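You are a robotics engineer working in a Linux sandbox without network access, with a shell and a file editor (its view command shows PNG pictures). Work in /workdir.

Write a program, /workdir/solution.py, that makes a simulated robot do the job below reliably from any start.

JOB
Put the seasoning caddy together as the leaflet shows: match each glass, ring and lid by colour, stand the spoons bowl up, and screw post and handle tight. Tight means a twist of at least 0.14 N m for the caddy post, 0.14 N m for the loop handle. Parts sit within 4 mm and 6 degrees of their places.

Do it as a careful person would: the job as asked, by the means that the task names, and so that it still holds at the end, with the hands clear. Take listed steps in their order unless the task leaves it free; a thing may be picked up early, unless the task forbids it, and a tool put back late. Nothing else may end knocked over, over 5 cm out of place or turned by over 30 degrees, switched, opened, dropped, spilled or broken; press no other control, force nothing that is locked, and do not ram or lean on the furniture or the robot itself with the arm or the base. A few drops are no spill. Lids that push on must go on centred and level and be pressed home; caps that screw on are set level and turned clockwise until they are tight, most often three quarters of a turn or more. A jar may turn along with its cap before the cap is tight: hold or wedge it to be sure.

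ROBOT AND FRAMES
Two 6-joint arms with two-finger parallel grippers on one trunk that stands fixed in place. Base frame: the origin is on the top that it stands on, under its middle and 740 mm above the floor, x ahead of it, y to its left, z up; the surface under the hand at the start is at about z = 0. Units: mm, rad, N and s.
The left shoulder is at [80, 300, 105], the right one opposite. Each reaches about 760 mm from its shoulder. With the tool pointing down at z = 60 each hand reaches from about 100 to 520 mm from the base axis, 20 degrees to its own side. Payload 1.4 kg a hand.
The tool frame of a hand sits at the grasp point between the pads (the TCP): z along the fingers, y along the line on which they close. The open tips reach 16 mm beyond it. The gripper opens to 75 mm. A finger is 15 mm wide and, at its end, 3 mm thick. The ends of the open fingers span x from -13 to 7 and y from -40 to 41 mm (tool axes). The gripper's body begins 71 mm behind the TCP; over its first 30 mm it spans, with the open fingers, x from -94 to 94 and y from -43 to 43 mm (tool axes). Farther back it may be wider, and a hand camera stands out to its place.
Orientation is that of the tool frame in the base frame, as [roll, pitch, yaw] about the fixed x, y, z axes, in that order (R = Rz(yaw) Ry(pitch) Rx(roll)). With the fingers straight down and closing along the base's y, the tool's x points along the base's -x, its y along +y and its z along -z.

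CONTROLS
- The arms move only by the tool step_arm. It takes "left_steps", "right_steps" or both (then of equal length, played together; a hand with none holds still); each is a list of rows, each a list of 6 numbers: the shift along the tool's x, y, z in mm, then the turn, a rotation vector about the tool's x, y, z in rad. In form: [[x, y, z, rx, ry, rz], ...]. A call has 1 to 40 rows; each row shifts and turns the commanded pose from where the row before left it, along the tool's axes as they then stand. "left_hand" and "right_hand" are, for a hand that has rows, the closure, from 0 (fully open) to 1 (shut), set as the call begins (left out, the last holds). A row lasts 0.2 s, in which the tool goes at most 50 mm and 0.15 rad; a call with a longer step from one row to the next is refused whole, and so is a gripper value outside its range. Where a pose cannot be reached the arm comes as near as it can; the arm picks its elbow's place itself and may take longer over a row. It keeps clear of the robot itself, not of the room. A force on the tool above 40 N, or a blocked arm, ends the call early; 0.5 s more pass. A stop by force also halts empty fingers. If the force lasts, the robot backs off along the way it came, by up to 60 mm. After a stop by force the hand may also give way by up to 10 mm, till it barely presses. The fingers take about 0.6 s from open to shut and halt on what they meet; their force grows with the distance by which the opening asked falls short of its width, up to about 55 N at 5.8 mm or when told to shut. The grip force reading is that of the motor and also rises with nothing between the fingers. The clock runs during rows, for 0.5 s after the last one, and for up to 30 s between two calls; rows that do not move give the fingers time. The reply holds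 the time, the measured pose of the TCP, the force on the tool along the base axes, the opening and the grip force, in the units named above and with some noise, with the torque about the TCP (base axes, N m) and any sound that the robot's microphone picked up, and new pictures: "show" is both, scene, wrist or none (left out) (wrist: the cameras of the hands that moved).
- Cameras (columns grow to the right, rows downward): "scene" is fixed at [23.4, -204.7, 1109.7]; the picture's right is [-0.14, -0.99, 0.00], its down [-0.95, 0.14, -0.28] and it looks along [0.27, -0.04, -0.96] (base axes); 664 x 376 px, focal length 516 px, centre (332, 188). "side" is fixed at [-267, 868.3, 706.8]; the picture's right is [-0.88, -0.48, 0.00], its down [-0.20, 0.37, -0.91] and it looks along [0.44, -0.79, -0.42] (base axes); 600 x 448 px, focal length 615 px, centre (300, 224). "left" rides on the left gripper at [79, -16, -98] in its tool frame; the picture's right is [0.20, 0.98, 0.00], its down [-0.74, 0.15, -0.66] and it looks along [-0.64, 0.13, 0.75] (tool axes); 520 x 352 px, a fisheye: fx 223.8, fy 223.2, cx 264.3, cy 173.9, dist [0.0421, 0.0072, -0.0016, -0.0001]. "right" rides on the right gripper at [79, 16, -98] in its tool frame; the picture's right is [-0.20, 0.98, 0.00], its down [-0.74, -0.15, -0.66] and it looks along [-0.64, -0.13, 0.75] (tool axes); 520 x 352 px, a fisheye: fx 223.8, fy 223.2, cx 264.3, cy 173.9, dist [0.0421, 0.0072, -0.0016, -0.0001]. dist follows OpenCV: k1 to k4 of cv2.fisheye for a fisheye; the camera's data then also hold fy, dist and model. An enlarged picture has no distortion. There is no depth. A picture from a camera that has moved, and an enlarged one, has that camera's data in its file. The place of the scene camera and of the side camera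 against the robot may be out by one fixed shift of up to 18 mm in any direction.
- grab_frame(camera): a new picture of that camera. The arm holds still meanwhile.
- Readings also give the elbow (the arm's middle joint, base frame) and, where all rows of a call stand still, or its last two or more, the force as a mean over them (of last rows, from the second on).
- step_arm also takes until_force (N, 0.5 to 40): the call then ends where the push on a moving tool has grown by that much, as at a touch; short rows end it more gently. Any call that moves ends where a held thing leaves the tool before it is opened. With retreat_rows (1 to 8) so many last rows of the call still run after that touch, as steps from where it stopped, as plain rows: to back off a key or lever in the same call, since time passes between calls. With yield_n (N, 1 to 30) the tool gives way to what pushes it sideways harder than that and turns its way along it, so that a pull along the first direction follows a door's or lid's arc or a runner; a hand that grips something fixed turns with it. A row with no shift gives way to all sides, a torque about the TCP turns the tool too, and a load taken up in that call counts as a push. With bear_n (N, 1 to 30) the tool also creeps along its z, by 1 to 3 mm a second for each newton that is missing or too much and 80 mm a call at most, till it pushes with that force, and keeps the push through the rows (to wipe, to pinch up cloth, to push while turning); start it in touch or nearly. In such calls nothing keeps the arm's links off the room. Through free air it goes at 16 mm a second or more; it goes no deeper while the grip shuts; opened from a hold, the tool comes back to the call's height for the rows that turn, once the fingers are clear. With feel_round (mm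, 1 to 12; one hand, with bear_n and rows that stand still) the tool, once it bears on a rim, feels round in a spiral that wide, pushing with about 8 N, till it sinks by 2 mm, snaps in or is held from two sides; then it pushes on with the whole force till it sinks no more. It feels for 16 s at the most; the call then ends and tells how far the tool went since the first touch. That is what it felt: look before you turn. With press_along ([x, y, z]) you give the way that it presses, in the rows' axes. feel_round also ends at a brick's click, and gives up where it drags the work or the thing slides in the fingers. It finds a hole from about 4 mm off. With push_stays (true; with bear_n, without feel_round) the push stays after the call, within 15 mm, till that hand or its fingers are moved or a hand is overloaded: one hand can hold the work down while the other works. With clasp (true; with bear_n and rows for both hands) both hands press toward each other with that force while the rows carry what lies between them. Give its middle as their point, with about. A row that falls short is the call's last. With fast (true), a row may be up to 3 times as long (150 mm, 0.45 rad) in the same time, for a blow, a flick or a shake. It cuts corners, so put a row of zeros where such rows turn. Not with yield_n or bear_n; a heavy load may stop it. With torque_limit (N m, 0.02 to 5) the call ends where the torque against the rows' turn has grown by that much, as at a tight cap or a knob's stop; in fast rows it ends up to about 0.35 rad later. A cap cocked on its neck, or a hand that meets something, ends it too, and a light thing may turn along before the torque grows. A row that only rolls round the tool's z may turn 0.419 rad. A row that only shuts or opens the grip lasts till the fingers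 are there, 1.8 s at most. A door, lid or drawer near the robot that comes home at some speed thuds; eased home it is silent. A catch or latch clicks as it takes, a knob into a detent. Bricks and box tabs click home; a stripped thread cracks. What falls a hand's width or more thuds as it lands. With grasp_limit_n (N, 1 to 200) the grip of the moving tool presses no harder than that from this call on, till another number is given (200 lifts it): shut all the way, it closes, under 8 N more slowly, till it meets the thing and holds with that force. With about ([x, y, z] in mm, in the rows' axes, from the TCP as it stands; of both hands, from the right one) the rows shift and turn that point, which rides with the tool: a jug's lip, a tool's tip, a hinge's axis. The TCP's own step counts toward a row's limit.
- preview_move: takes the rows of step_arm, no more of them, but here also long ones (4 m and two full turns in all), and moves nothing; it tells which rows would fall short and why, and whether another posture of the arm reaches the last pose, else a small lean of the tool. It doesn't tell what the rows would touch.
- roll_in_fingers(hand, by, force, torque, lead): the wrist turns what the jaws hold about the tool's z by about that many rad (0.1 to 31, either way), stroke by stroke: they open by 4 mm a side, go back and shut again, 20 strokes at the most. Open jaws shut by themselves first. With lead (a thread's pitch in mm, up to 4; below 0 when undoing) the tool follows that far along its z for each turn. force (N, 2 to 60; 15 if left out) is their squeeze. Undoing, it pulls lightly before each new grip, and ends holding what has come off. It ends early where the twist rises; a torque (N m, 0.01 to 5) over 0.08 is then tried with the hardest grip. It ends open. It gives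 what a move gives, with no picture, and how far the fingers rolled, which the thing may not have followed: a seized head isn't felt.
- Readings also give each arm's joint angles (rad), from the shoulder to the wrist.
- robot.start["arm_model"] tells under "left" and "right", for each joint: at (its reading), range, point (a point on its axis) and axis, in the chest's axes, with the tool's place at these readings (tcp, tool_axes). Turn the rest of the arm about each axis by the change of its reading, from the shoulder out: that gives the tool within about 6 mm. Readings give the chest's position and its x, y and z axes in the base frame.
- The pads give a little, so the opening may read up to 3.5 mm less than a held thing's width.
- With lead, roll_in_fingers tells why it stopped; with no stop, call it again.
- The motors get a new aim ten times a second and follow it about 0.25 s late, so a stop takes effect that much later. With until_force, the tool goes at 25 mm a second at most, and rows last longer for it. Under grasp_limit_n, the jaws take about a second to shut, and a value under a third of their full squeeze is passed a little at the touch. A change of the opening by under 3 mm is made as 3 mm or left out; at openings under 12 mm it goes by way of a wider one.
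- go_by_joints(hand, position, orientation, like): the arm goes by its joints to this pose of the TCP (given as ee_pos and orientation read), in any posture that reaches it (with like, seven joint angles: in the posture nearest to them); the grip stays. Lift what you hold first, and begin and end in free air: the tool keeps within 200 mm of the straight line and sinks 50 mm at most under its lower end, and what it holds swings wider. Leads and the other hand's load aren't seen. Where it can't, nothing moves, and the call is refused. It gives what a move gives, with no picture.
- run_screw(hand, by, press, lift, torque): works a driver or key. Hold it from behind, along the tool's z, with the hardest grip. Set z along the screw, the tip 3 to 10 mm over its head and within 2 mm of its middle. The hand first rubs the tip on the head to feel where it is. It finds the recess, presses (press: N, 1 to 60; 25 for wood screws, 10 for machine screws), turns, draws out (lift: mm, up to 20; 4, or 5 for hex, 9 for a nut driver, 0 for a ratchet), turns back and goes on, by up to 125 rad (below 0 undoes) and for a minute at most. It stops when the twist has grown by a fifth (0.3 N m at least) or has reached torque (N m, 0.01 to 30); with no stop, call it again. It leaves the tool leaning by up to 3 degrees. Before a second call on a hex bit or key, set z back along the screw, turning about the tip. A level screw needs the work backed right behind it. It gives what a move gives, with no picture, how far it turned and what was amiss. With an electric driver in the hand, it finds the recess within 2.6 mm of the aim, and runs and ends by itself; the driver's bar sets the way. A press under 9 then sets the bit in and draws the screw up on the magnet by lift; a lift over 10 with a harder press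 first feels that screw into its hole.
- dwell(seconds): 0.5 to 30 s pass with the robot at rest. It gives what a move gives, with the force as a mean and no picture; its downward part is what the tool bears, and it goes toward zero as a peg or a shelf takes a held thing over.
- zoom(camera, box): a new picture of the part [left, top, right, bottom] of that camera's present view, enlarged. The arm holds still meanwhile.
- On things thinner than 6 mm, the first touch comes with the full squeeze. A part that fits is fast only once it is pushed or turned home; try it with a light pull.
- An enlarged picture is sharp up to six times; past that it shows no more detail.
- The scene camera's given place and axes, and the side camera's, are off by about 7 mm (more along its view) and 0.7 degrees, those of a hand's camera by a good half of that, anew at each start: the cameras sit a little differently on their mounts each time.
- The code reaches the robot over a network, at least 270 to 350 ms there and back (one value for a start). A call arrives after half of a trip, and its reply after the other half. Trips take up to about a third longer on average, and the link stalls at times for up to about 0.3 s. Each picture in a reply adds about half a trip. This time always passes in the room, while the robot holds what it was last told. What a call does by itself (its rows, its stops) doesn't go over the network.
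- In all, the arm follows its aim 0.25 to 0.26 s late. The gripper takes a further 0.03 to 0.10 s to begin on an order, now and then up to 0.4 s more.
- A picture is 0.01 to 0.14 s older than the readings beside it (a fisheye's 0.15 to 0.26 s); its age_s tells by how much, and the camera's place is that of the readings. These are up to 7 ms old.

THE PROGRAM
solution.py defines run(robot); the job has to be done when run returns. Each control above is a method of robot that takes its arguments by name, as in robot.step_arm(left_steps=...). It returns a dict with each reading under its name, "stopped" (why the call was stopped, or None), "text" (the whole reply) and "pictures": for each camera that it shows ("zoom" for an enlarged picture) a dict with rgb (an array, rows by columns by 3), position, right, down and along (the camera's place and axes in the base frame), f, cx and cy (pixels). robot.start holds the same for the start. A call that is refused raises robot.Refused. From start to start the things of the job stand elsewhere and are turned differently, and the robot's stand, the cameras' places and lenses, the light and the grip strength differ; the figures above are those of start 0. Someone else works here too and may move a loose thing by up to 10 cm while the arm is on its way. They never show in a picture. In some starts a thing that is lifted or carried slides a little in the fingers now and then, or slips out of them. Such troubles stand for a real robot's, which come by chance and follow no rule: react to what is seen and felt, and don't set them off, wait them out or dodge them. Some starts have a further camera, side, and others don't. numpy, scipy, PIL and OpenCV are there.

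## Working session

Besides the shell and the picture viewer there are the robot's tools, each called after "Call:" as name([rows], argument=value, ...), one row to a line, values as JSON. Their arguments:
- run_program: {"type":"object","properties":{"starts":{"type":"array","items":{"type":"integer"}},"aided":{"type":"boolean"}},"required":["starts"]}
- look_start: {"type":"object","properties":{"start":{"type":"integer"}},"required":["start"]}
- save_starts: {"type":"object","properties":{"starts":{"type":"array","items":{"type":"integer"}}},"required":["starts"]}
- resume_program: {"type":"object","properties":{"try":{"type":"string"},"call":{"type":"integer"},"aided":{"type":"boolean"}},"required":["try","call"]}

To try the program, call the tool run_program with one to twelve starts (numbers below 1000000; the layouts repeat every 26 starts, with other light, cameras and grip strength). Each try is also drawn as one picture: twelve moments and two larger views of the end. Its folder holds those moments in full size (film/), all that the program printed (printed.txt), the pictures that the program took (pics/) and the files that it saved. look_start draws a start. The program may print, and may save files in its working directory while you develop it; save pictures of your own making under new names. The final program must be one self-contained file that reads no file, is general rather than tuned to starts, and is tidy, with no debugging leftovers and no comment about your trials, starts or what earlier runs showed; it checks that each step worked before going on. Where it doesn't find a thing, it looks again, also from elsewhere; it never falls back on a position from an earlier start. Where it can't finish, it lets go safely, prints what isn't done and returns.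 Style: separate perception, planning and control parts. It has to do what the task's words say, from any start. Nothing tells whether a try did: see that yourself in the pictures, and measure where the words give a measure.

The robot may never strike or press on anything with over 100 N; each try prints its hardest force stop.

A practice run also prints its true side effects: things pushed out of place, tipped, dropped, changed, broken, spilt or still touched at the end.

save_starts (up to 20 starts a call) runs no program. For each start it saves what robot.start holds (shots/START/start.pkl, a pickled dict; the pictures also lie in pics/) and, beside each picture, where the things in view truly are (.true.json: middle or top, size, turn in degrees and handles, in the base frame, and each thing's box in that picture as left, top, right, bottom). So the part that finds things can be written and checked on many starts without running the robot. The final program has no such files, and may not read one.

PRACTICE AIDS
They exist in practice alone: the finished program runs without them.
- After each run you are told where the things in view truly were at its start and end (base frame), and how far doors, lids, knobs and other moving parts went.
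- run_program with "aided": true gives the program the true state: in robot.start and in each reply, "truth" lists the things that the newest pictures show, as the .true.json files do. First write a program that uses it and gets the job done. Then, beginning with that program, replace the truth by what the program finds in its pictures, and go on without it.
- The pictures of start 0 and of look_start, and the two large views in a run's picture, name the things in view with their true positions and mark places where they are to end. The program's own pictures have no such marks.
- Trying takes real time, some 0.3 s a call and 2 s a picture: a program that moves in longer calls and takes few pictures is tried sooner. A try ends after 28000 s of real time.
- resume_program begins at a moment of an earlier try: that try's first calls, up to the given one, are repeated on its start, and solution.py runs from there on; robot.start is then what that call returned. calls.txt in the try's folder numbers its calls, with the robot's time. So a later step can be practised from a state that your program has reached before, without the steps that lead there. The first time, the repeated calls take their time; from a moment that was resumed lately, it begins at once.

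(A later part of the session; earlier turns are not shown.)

View /workdir/tmp/a.png

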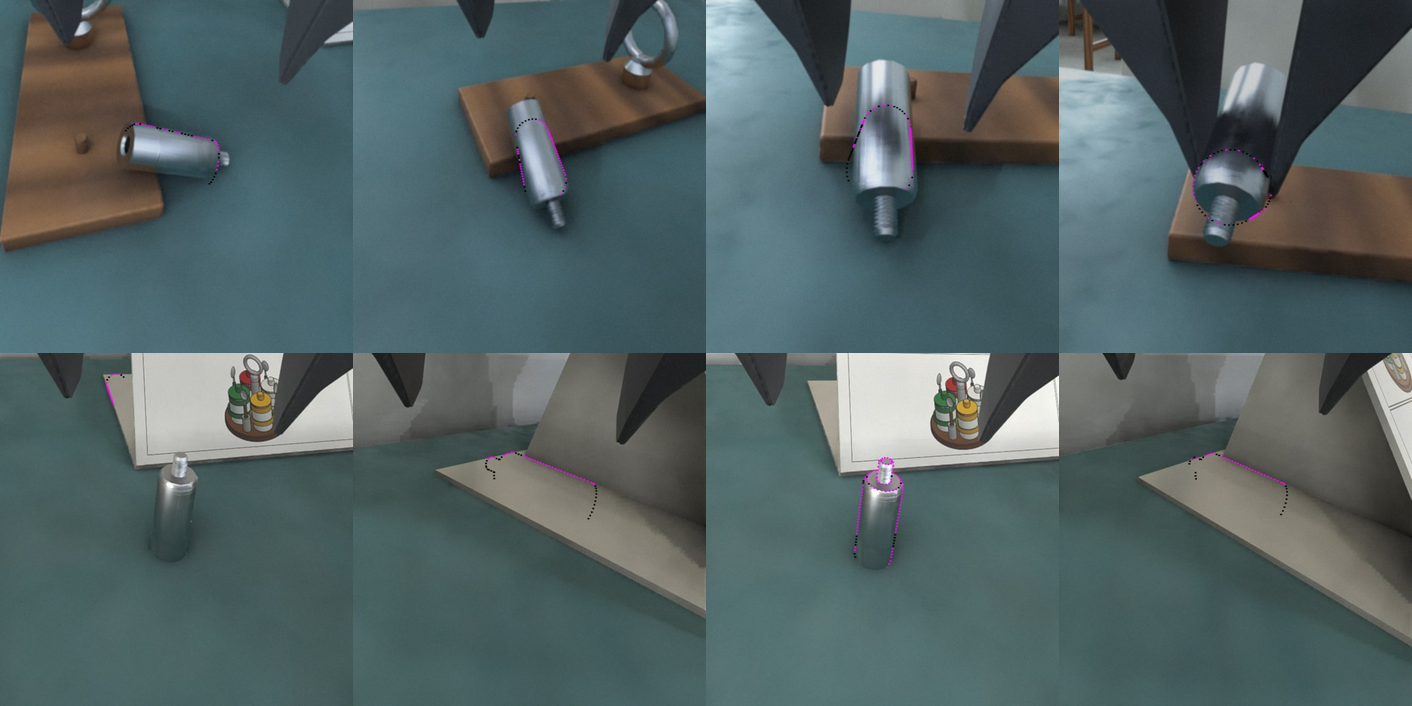

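```bash
cd /workdir && wc -l src/*
```

```text
   199 src/10_geometry.py
   262 src/20_shapes.py
   392 src/30_vision.py
   569 src/40_world.py
   593 src/50_plan.py
   175 src/60_control.py
   403 src/70_job.py
  2593 total
```

```bash
cd /workdir && cat src/40_world.py
```

```text
# ======================================================================================
# Perception: the joint estimate of things, arms and cameras
# ======================================================================================

def spread(across, up=None, slant=0.0, yaw=None):
    """Covariance of a pose from its scatter sideways, along z, in slant and about z."""
    up, yaw = across if up is None else up, slant if yaw is None else yaw
    return np.diag(np.square([across, across, up, slant, slant, yaw]) + 1e-10)


def resting(thing, pose, across, up, slant, yaw):
    """Covariance of a pose on the table from its scatter in the table's own directions."""
    carry = adjoint(inverse(pose) @ shift(*apply(pose, thing.shape.centre)))
    return carry @ spread(across, up, slant, yaw * bool(thing.yaw_range or is_lying(pose))) @ carry.T


def read_pose(reply, hand):
    pose = shift(*reply[f"{hand}_ee_pos"])
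    pose[:3, :3] = Rotation.from_euler("xyz", reply[f"{hand}_orientation"]).as_matrix()
    return pose


def picture_pose(picture):
    pose = shift(*picture["position"])
    axes = np.array([picture["right"], picture["down"], picture["along"]], float).T
    pose[:3, :3] = Rotation.from_matrix(axes).as_matrix()
    return pose


class Body:
    """Anything with an uncertain pose relative to a parent (None: the base frame)."""

    def __init__(self, name, shape=None, parent=None, local=np.eye(4)):
        self.name, self.shape, self.parent, self.local = name, shape, parent, local
        self.slot = None

    @property
    def pose(self):
        return self.local if self.parent is None else self.parent.pose @ self.local

    def sensitivity(self, size):
        """How the pose, in its own axes, depends on the errors of the whole estimate."""
        matrix = np.zeros((6, size))
        if self.parent is not None:
            matrix = adjoint(inverse(self.local)) @ self.parent.sensitivity(size)
        if self.slot is not None:
            matrix[:, self.slot] += np.eye(6)
        return matrix

    def correct(self, error):
        self.local = self.local @ twist(error)


class Tool:
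    """A hand's true pose: its reading, corrected for joint offsets and for sag under weight."""

    OFFSET_SPREAD = np.array([1.5, 1.8, 2.0, 1.8, 1.5, 1.5]) * DEG
    SAG_SPREAD = np.array([0.01, 0.2, 0.35, 0.7, 0.6, 0.6]) * DEG

    def __init__(self, hand, reading):
        self.kinematics, self.reading = KINEMATICS[hand], reading
        self.errors, self.payload, self.slot = np.zeros(12), 0.0, None
        self.joints_at_last_look = self.kinematics.joints(reading)

    def _deviation(self, joints):
        return self.errors[:6] + self.errors[6:] * self.kinematics.weight_torques(joints, self.payload)

    @property
    def pose(self):
        joints = self.kinematics.joints(self.reading)
        return self.kinematics.tool(joints + self._deviation(joints))

    def reading_for(self, pose):
        """What the arm reads when the tool truly is at this pose."""
        joints = self.kinematics.joints(pose)
        return self.kinematics.tool(joints - self._deviation(joints - self._deviation(joints)))

    def sensitivity(self, size):
        joints = self.kinematics.joints(self.reading)
        points, directions, tool = self.kinematics.axes(joints + self._deviation(joints))
        jacobian = np.c_[np.cross(directions, tool[:3, 3] - points) @ tool[:3, :3],
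                         directions @ tool[:3, :3]].T
        matrix = np.zeros((6, size))
        matrix[:, self.slot] = np.c_[
            jacobian, jacobian * self.kinematics.weight_torques(joints, self.payload)]
        return matrix

    def correct(self, error):
        self.errors = self.errors + error


class Estimate:
    """Extended Kalman filter over the errors of all tools, cameras and things."""

    def __init__(self):
        self.members, self.covariance = [], np.zeros((0, 0))

    def add(self, member, covariance):
        size = len(self.covariance)
        member.slot = slice(size, size + len(covariance))
        self.covariance = np.pad(self.covariance, (0, len(covariance)))
        self.covariance[member.slot, member.slot] = covariance
        self.members.append(member)
        return member

    def loosen(self, member, covariance):
        self.covariance[member.slot, member.slot] += covariance

    def put(self, body, parent, local, covariance):
        """Forgets what was known of a body's pose and starts anew."""
        body.parent, body.local = parent, local
        self.covariance[body.slot, :] = self.covariance[:, body.slot] = 0
        self.loosen(body, covariance)

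    def hand_over(self, body, parent):
        """Lets a body ride on another parent from now on, where it is."""
        local, matrix = self.relative(body, parent)
        change = np.eye(len(self.covariance))
        change[body.slot] = matrix
        self.covariance = change @ self.covariance @ change.T
        body.parent, body.local = parent, local

    def relative(self, body, other):
        """A body's pose in the axes of another, and how it depends on the errors."""
        size = len(self.covariance)
        if other is None:
            return body.pose, body.sensitivity(size)
        pose = inverse(other.pose) @ body.pose
        return pose, body.sensitivity(size) - adjoint(inverse(pose)) @ other.sensitivity(size)

    def expect(self, body, other):
        """A body's pose as a camera should see it, and its covariance, which allows for the
        flaws of the models."""
        pose, matrix = self.relative(body, other)
        sight, distance = np.r_[inverse(pose)[:3, 3], 0, 0, 0], norm(pose[:3, 3])
        flaws = 0.003**2 * np.outer(sight, sight) + spread(0.0007 * distance,
                                                           slant=0.001 * DEG * distance)
        return pose, matrix @ self.covariance @ matrix.T + flaws

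    def _weigh(self, body, other, fit, covariance):
        """Best step from the expected pose, its covariance, and how likely the fit was."""
        offset = step_between(self.relative(body, other)[0], fit.pose)
        pull = fit.pull + fit.information @ offset
        after = np.linalg.inv(np.linalg.inv(covariance) + fit.information)
        volume = np.linalg.slogdet(np.eye(6) + covariance @ fit.information)[1]
        return after @ pull, after, 0.5 * (pull @ after @ pull - volume)

    def likelihood(self, body, other, fit, extra):
        """Log-likelihood of a fit if the relative pose were less certain by extra."""
        return self._weigh(body, other, fit, self.expect(body, other)[1] + extra)[2]

    def take_in(self, body, other, fit):
        expected, covariance = self.expect(body, other)
        step, after, _ = self._weigh(body, other, fit, covariance)
        gain = self.covariance @ self.relative(body, other)[1].T @ np.linalg.inv(covariance)
        errors = gain @ step
        for member in self.members:
            member.correct(errors[member.slot])
        self.covariance = self.covariance - gain @ (covariance - after) @ gain.T
        self.covariance = (self.covariance + self.covariance.T) / 2


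ON_TABLE = spread(1.0, 0.0, 0.0, 1.5 * DEG)
IN_HOLE = spread(0.3, 0.3, 0.6 * DEG, 2 * DEG)


class Thing(Body):
    """A thing of the job. yaw_range spans the turns about z in which it is sought (0: it is
    round), quality and colour are the least shares of its edges and of its colours that count as
    seeing it, and lying is its slant when it has fallen over.

    found tells that it has a place, sure that nothing speaks against that place, dropped that it
    may have fallen, and play how it can shift on its parent when it is disturbed. ruled_out are
    places where a close look did not show it, and home is its holder and its pose on that."""

    def __init__(self, name, shape, yaw_range=0.0, mass=0.0, quality=0.45, lying=None, colour=0.2):
        super().__init__(name, shape)
        self.yaw_range, self.mass, self.lying = yaw_range, mass, lying
        self.quality, self.colour = quality, colour
        self.found = self.sure = self.dropped = False
        self.play, self.ruled_out, self.home = ON_TABLE, [], None

    @property
    def held(self):
        return isinstance(self.parent, Tool)

    @property
    def dangling(self):
        """Whether it is a spoon in a hand, which swivels between the pads at a light touch."""
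        return self.held and self.shape is SPOON

    @property
    def middle(self):
        return apply(self.pose, self.shape.centre)

    def chain(self):
        """This thing and all things that it rests on."""
        return [self] + (self.parent.chain() if isinstance(self.parent, Thing) else [])

    def slanted(self, slant):
        """Its pose on the table at this slant, with its middle over the origin."""
        pose = turn("x", slant) @ shift(*-self.shape.centre)
        return shift(z=-apply(pose, self.shape.points)[:, 2].min()) @ pose

    def both_ways(self, pose):
        """A pose and, if the thing lies in it, the same with its ends swapped."""
        middle = shift(*apply(pose, self.shape.centre))
        return [pose, middle @ turn("z", math.pi) @ inverse(middle) @ pose][:1 + is_lying(pose)]

    def rest_poses(self):
        """The ways in which it may be found on the table, each in all its turns."""
        yaws = np.arange(-self.yaw_range / 2, self.yaw_range / 2 + 1e-3, 10 * DEG)
        yield turn("z", yaw_of(self.pose) + yaws)
        if self.lying and self.dropped:
            yield turn("z", np.arange(36) * 10 * DEG) @ self.slanted(self.lying)

    def landing(self, pose, supports):
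        """A pose brought to the height of what is beneath, and the covariance that is left
        where this is uneven."""
        points = apply(pose, self.shape.points)
        heights = ground_heights(supports, points)
        lowest = points[:, 2].min() if is_lying(pose) else pose[2, 3]
        pose = shift(z=heights.mean() - lowest) @ pose if supports else pose
        uneven = min(heights.std(), 12.0) + 0.7 * is_lying(pose)
        return pose, resting(self, pose, 0.3 * uneven, uneven, 1.2 * uneven / self.shape.radius, 0.0)

    def candidates(self, view, camera, area, supports):
        """Poses worth trying, each with the covariance of its resting there: back on its holder,
        and wherever within an area the colours suit it."""
        if self.home:
            holder, local = self.home
            yield holder.pose @ local, spread(0.5, 0.5, 2.5 * DEG, 10 * DEG * bool(self.yaw_range))
        for rests in self.rest_poses():
            for place in itertools.islice(colour_candidates(view, camera, self.shape, rests, area, supports), 4):
                yield from (self.landing(way, supports) for way in self.both_ways(place))


class World:
    """Looks with the cameras and keeps the estimate of where everything is."""

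    WORK_AREA, STRAY = ((30, 640), (-760, 580)), 220
    DISTURBANCES = ((0.0, 0.0), (1.5, -4.0), (6.0, -8.0))

    def __init__(self, robot):
        self.robot, self.estimate = robot, Estimate()
        self.tools, self.cameras, self.mounts, self.lenses, self.tones = {}, {}, {}, {}, {}
        self.openings = {hand: robot.start[f"{hand}_opening"] for hand in HANDS}
        for name in (*HANDS, "scene"):
            picture = robot.start["pictures"][name]
            self.lenses[name], self.tones[name] = Lens.of(picture), table_tone(picture["rgb"])
            if name == "scene":
                camera = Body(name, None, None, picture_pose(picture))
                self.cameras[name] = self.estimate.add(camera, spread(14, 18, 0.7 * DEG))
                continue
            tool = self.tools[name] = self.estimate.add(
                Tool(name, read_pose(robot.start, name)),
                np.diag(np.r_[Tool.OFFSET_SPREAD, Tool.SAG_SPREAD]**2))
            self.mounts[name] = inverse(tool.reading) @ picture_pose(picture)
            self.cameras[name] = self.estimate.add(Body(name, None, tool, self.mounts[name]),
                                                   spread(3.5, slant=0.35 * DEG))
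        self.things, self.clutter = [], 0.0
        self.enlargement = int(np.clip(round(
            self.cameras["scene"].pose[2, 3] / self.lenses["scene"].focal[0] / 1.1), 2, 4))
        self.foot = self._new("foot", FOOT)
        self.frame = self._new("ring frame", FRAME, 2 * math.pi, 0.1)
        self.rack = self._new("spoon rack", RACK, math.pi)
        self.stand = self._new("stand", STAND, math.pi)
        self.leaflet = self._new("leaflet", LEAFLET, 120 * DEG, quality=0.3)
        self.lids = {name: self._new(f"{name} lid", lid_shape(colour), 0, 0.02, 0.42, 138 * DEG, 0.45)
                     for name, colour in COLOURS.items()}
        self.glasses = {name: self._new(f"{name} glass", glass_shape(colour), 0, 0.2, 0.35, 88 * DEG)
                        for name, colour in COLOURS.items()}
        self.post = self._new("post", POST, 0, 0.1, 0.4, 90 * DEG)
        self.handle = self._new("loop handle", HANDLE, math.pi, 0.06, 0.4, 97 * DEG)
        self.spoons = [self._new(f"spoon {k + 1}", SPOON, math.pi, 0.01, 0.52, 90 * DEG)
                       for k in range(4)]
        self.small_parts = [self.post, self.handle, *self.spoons]

    def _new(self, *details, **more):
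        self.things.append(self.estimate.add(Thing(*details, **more), spread(0)))
        return self.things[-1]

    def put(self, thing, parent, local, covariance, play):
        self.estimate.put(thing, parent, local, covariance)
        thing.play, thing.found, thing.sure = play, True, True

    # ---- pictures ---------------------------------------------------------------------

    def _view(self, name, picture):
        if name in HANDS:
            tool = self.tools[name]
            tool.reading = picture_pose(picture) @ inverse(self.mounts[name])
            joints = tool.kinematics.joints(tool.reading)
            travel = np.minimum(np.abs(joints - tool.joints_at_last_look), 1.0)
            tool.joints_at_last_look = joints
            drift = (0.025 * DEG)**2 + (0.15 * DEG)**2 * travel
            self.estimate.loosen(tool, np.diag(np.r_[drift, np.zeros(6)]))
        return View(picture["rgb"], Lens.of(picture), table_tone(picture["rgb"], self.tones[name]),
                    self.cameras[name].pose[2, :3])

    def wide_view(self, hand):
        return self._view(hand, self.robot.grab_frame(camera=hand)["pictures"][hand])

    def close_view(self, hand, bodies):
        """An enlarged picture that takes in the bodies wherever they may well be."""
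        lens, pixels = self.lenses[hand], []
        for body in bodies:
            pose, covariance = self.estimate.expect(body, self.cameras[hand])
            slack = 10 + 2.5 * math.sqrt(np.trace(covariance[:3, :3]))
            points = apply(pose, body.shape.points)
            pixels += [lens.project(points + slack * np.array(way)) for way in
                       ((1, 0, 0), (-1, 0, 0), (0, 1, 0), (0, -1, 0))]
        pixels = np.clip(np.vstack(pixels), 0, lens.size)
< truncated lines 316-317 >
...() / 2, 85, 150)
        middle = np.clip(middle, half, lens.size - half)
        area = [int(value) for value in (*(middle - half), *(middle + half))]
        return self._view(hand, self.robot.zoom(camera=hand, box=area)["pictures"]["zoom"])

    def scene_view(self):
        """The scene camera's picture, made sharper over the work area by enlarged tiles."""
        picture = self.robot.grab_frame(camera="scene")["pictures"]["scene"]
        lens, camera, factor = Lens.of(picture), self.cameras["scene"].pose, self.enlargement
        mosaic = cv2.resize(picture["rgb"], None, fx=factor, fy=factor, interpolation=cv2.INTER_CUBIC)
        sharp = Lens(lens.focal * factor, lens.centre * factor, lens.size * factor)
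        pixels = lens.project(apply(inverse(camera), grid(*self.WORK_AREA, 30.0)))
        pixels, tile = pixels[lens.shows(pixels)], lens.size // factor
        origin = pixels.min(axis=0).astype(int) if len(pixels) else 0
        for cell in np.unique((pixels - origin) // tile, axis=0):
            corner = np.minimum(origin + cell * tile, lens.size - tile)
            zoom = self.robot.zoom(camera="scene", box=[int(v) for v in (*corner, *(corner + tile))])
            paste_tile(mosaic, sharp, zoom["pictures"]["zoom"])
        return View(mosaic, sharp, table_tone(picture["rgb"]), camera[2, :3])

    def _scene(self, name, things):
        """The things and what the camera sees of the robot, as (shape, pose in camera axes) pairs."""
        to_camera = inverse(self.cameras[name].pose)
        others = [(thing.shape, to_camera @ thing.pose) for thing in things if thing.found]
        if name in HANDS:
            tool = inverse(self.cameras[name].local)
            return others + [(fingers_shape(self.openings[name]), tool), (PALM, tool)]
        return others + [(link, to_camera) for hand in HANDS for link in arm_shapes(hand, self.tools[hand].pose)]

    # ---- measuring --------------------------------------------------------------------

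    def calibrate_camera(self, hand):
        """Finds how the hand's camera sits on its mount from the outline of the fingers."""
        camera = self.cameras[hand]
        fingers = Body("fingers", fingers_shape(self.openings[hand]), self.tools[hand])
        view = self.close_view(hand, [fingers])
        pose, covariance = self.estimate.expect(fingers, camera)
        fit = fit_shape(view, fingers.shape, pose, covariance, [(PALM, pose)])
        if fit.quality > 0.3:
            self.estimate.take_in(fingers, camera, fit)
        return fit.quality > 0.3

    def _disturbance(self, name, view, thing):
        """What may have shifted since it was last seen, each with its play, and the covariance
        that a disturbance of that size adds to the view of a thing."""
        matrix = self.estimate.relative(thing, self.cameras[name])[1]
        loose = [(member, member.play) for member in thing.chain()]
        if name in HANDS and thing.chain()[-1].parent is not self.tools[name]:
            loose.append((self.tools[name], np.diag([(0.06 * DEG)**2] * 6 + [0] * 6)))
        loose = [(member, play) for member, play in loose if member not in view.settled]
        return loose, sum(matrix[:, m.slot] @ play @ matrix[:, m.slot].T for m, play in loose)

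    def measure(self, name, view, thing):
        """Fits a thing near where it is expected; tells whether it is there, or None if that
        place is out of sight."""
        camera = self.cameras[name]
        others = self._scene(name, [other for other in self.things if other is not thing])
        pose, covariance = self.estimate.expect(thing, camera)
        loose, extra = self._disturbance(name, view, thing)
        if thing.dangling:
            fit = fit_stick(view, thing.shape, pose, covariance + 0.5**2 * extra, others,
                            inverse(camera.local) @ shift(*GRIP_POINT))
        else:
            fit = fit_shape(view, thing.shape, pose, covariance + 0.8**2 * extra, others)
            if loose and fit.information is not None and fit.quality < thing.quality + 0.25:
                wider = fit_shape(view, thing.shape, pose, covariance + 5**2 * extra, others)
                fit = wider if wider.quality > fit.quality + 0.05 else fit
        if fit.information is None:
            return None
        if fit.quality < thing.quality:
            return False
        size = max(self.DISTURBANCES, key=lambda case: case[1] + self.estimate.likelihood(
            thing, camera, fit, case[0]**2 * extra))[0]
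        for member, play in loose:
            self.estimate.loosen(member, size**2 * play)
            view.settled.add(member)
        self.estimate.take_in(thing, camera, fit)
        thing.sure = True
        return True

    def look(self, hand, *things):
        """Takes one picture and tells for each thing whether it is where it was expected. A dangling
        thing is measured only in a picture of its own."""
        view = self.close_view(hand, things)
        return [None if thing.dangling and len(things) > 1 else self.measure(hand, view, thing)
                for thing in things]

    def _best_match(self, name, view, thing, area):
        """The best fit of a thing within an area, its rough pose and the covariance of its resting
        there; None unless edges, colours and surroundings all speak for it."""
        camera = self.cameras[name].pose
        known = [other for other in self.things if other.sure and thing not in other.chain()]
        others = self._scene(name, known)
        supports = [(other.shape, other.pose) for other in known
                    if thing.dropped and not other.held and other is not self.leaflet]
        plates = [(BASE_PLATE, inverse(camera) @ shift(*arm.base[:2])) for arm in KINEMATICS.values()]
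        fresh = view.without(others + plates * thing.dropped,
                             self.clutter if name == "scene" and thing in self.small_parts else 0.0)
        best, best_score = None, 0.0
        for place, unrest in thing.candidates(fresh, camera, area, supports):
            pose, middle = inverse(camera) @ place, apply(place, thing.shape.centre)
            if name in HANDS:
                pixels = view.lens.project(apply(pose, thing.shape.points))
                unfit = norm(pose[:3, 3]) > 550 or not view.lens.shows(pixels).all()
            else:
                unfit = any(norm(middle - old) < 20 for old in thing.ruled_out)
            if unfit:
                continue
            sight = np.r_[inverse(pose)[:3, 3] * 0.008, 0, 0, 0]
            covariance = unrest + np.outer(sight, sight) + resting(
                thing, place, max(5, thing.shape.radius / 10), 1, 0.5 * DEG, 7 * DEG)
            fit = fit_shape(view, thing.shape, pose, covariance, others)
            if is_lying(place) and fit.quality > 0.25:
                again = fit_shape(view, thing.shape, fit.pose, covariance, others)
                fit = again if again.quality > fit.quality + 0.1 else fit
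            colour = colour_agreement(fresh, thing.shape, fit.pose, others)
            around = background_agreement(view, thing.shape, fit.pose, others, fit.quality - 0.2)
            overlap = min(shape.distance(apply(inverse(other) @ fit.pose, thing.shape.points)).min()
                          for shape, other in others)
            score = fit.quality + min(colour, 0.5) + 0.5 * around
            if (min(fit.quality, around) > thing.quality and colour > thing.colour and score > best_score
                    and (overlap > -6 or supports)):
                best, best_score = (fit, place, unrest), score
            if best_score > 1.6 and not thing.dropped:
                break
        return best

    def search(self, name, view, thing):
        """Seeks a thing: round its last place, if it has one, and then anywhere."""
        near = np.clip(thing.pose[:2, 3:] + [-self.STRAY, self.STRAY], *np.hsplit(np.array(self.WORK_AREA), 2))
        match = (thing.found and self._best_match(name, view, thing, near)
                 or self._best_match(name, view, thing, self.WORK_AREA))
        if match:
            fit, place, unrest = match
            play = resting(thing, place, 1.0, 0.3, 0.5 * DEG, 1.5 * DEG) if is_lying(place) else ON_TABLE
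            self.put(thing, None, place, unrest + resting(thing, place, 60, 0.15, 0.1 * DEG, 0.5), play)
            self.estimate.take_in(thing, self.cameras[name], fit)
            self.estimate.loosen(thing, 0.5 * unrest + 4 * play * thing.dropped)
            if thing is self.frame.parent:
                self.estimate.loosen(self.frame, spread(0, yaw=12 * DEG))
        return bool(match)

    def identify(self, hand, thing):
        """Looks for a thing on its holder or, if it is loose, seeks it afresh with this hand's camera."""
        if thing.parent is not None:
            return bool(self.look(hand, *thing.chain()[::-1])[-1])
        view = self.close_view(hand, [thing])
        return (self.search(hand, view, thing) or self.measure(hand, view, thing)
                or self.search(hand, self.wide_view(hand), thing))

    def rule_out(self, thing):
        """A thing is not where it was thought to be."""
        thing.ruled_out.append(thing.middle)
        self.estimate.hand_over(thing, None)
        thing.sure, thing.dropped = False, True

    def table_span(self):
        """The range of y over which the table is known to go, from what stands on it."""
        reach = np.concatenate([apply(thing.pose, thing.shape.extent)[:, 1]
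                                for thing in (self.rack, self.stand, self.leaflet)])
        return reach.min(), reach.max()

    def missing(self):
        return [thing for thing in self.things if not thing.sure and not thing.held]

    def seek(self, name, view):
        """Searches a picture for all that is missing, unless it may yet be on its holder.
        The small parts come on their holders."""
        for thing in self.missing():
            if thing.parent is None and (thing.found or thing not in self.small_parts):
                self.search(name, view, thing)
        if self.stand.found and not self.post.found:
            far = math.copysign(STAND_PLACE, self.stand.pose[0, 0])
            for thing, place in ((self.post, -far), (self.handle, far)):
                self.put(thing, self.stand, shift(place, 0, STAND_TOP) @ turn("z", math.pi / 2),
                         spread(2.5, 0.4, 0.3 * DEG, 3 * DEG if thing.yaw_range else 0), ON_TABLE)
        if self.rack.found and not self.spoons[0].found:
            for spoon, place in zip(self.spoons, RACK_HOLES):
                self.put(spoon, self.rack, shift(place, 0, RACK_FLOOR) @ turn("z", math.pi / 2),
                         spread(1.5, 0.4, 3 * DEG, 6 * DEG), IN_HOLE)

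    def survey(self, name="scene"):
        """Checks all that stands on the table in a camera's view, and seeks what is missing."""
        first = not any(thing.found for thing in self.things)
        view = self.scene_view() if name == "scene" else self.wide_view(name)
        for thing in self.things:
            if thing.sure and thing.parent is None and self.measure(name, view, thing) is False:
                thing.sure = name in HANDS
        self.seek(name, view)
        if first:
            rest = view.without(self._scene(name, self.things)).maps[MIRROR]
            self.clutter = cv2.dilate(cv2.erode(rest, np.ones((9, 9))), np.ones((19, 19)))

    # ---- gripping and letting go ------------------------------------------------------

    def gripped(self, hand, thing, grip):
        """The fingers have shut on a thing: it is now midway between them and, in a square grip,
        along their pads."""
        if thing.parent in (self.rack, self.stand):
            thing.home = thing.parent, thing.local
        tool = self.tools[hand]
        local = inverse(tool.pose) @ thing.pose
        pinch = apply(local, grip.point)
        if grip.square:
            axis = unit(local[:3, 2] * [1, 0, 1])
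            axes = np.c_[np.cross([0, 1, 0], axis), [0, 1, 0], axis]
            yaw = yaw_of(axes.T @ local[:3, :3])
            yaw -= wrap(yaw, math.pi / 2) * (grip.along is not None)
            local[:3, :3] = axes @ turn("z", yaw)[:3, :3]
        local[:3, 3] += pinch * [1, 0, 1] - apply(local, grip.point)
        carry, loose = adjoint(inverse(local) @ shift(*pinch * [1, 0, 1])), 1 if grip.square else 4
        known, play = (carry @ np.diag(np.square(scatter)) @ carry.T + spread(0, yaw=yaw * bool(thing.yaw_range))
                       for scatter, yaw in (([0.8, 0.3, 0.8, 0.5 * loose * DEG, 1.5 * DEG, 0], 1.5 * DEG),
                                            ([0.8, 0.1, 1.2, 0.3 * loose * DEG, 1.5 * DEG, 0], 0.5 * DEG)))
        self.put(thing, tool, local, known, play)
        tool.payload, thing.ruled_out = thing.mass, []

    def let_go(self, hand, thing, seat):
        """The fingers have opened: the thing is expected to have settled into its seat."""
        self.estimate.hand_over(thing, seat.base)
        if seat.base is None:
            thing.play, thing.dropped = spread(1.0, slant=1.5 * DEG), True
            self.estimate.loosen(thing, thing.play)
            if seat.rights_part:
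                self.put(thing, None, seat.outcome, spread(8.0, 0.3), ON_TABLE)
        else:
            proud = np.clip(thing.local[2, 3] - seat.place[2], 0, THREAD_START) * seat.threaded
            self.put(thing, seat.base, shift(*seat.place) @ shift(z=proud) @ turn("z", yaw_of(thing.local)),
                     2 * seat.play, seat.play)
        self.tools[hand].payload = 0.0

    @staticmethod
    def secured(thing):
        """A thing has been seen in its seat: it may still turn there, but hardly shift."""
        thing.play = np.diag(np.diag(thing.play) * [0.1, 0.1, 0.1, 0.1, 0.1, 1.0])

    def lose(self, hand, thing, seat):
        """A thing has slipped out of the fingers: into its seat, if it was over it, or onto the table."""
        x, y = thing.pose[:2, 3]
        over_seat = seat is not None and norm(seat.position[:2] - [x, y]) < 10
        local = (shift(*seat.place) @ turn("z", yaw_of(thing.pose) - yaw_of(seat.base.pose)) if over_seat
                 else shift(x, y) @ turn("z", yaw_of(thing.pose)))
        self.put(thing, seat.base if over_seat else None, local,
                 spread(2.0, 3.0, 3 * DEG, 10 * DEG * bool(thing.yaw_range)),
                 seat.play if over_seat else ON_TABLE)
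        self.tools[hand].payload, thing.sure, thing.dropped = 0.0, False, True

    def screwed(self, thing, angle):
        """A thing on a thread has been turned clockwise by this angle."""
        thing.local = thing.local @ shift(z=-THREAD_PITCH * angle / (2 * math.pi)) @ turn("z", -angle)
        self.estimate.loosen(thing, spread(0.1, 0.3, 0.1 * DEG, 4 * DEG * bool(thing.yaw_range)))
        self.estimate.loosen(self.foot, spread(0.5, 0))
        self.estimate.loosen(self.frame, spread(0, yaw=0.5 * DEG))
```

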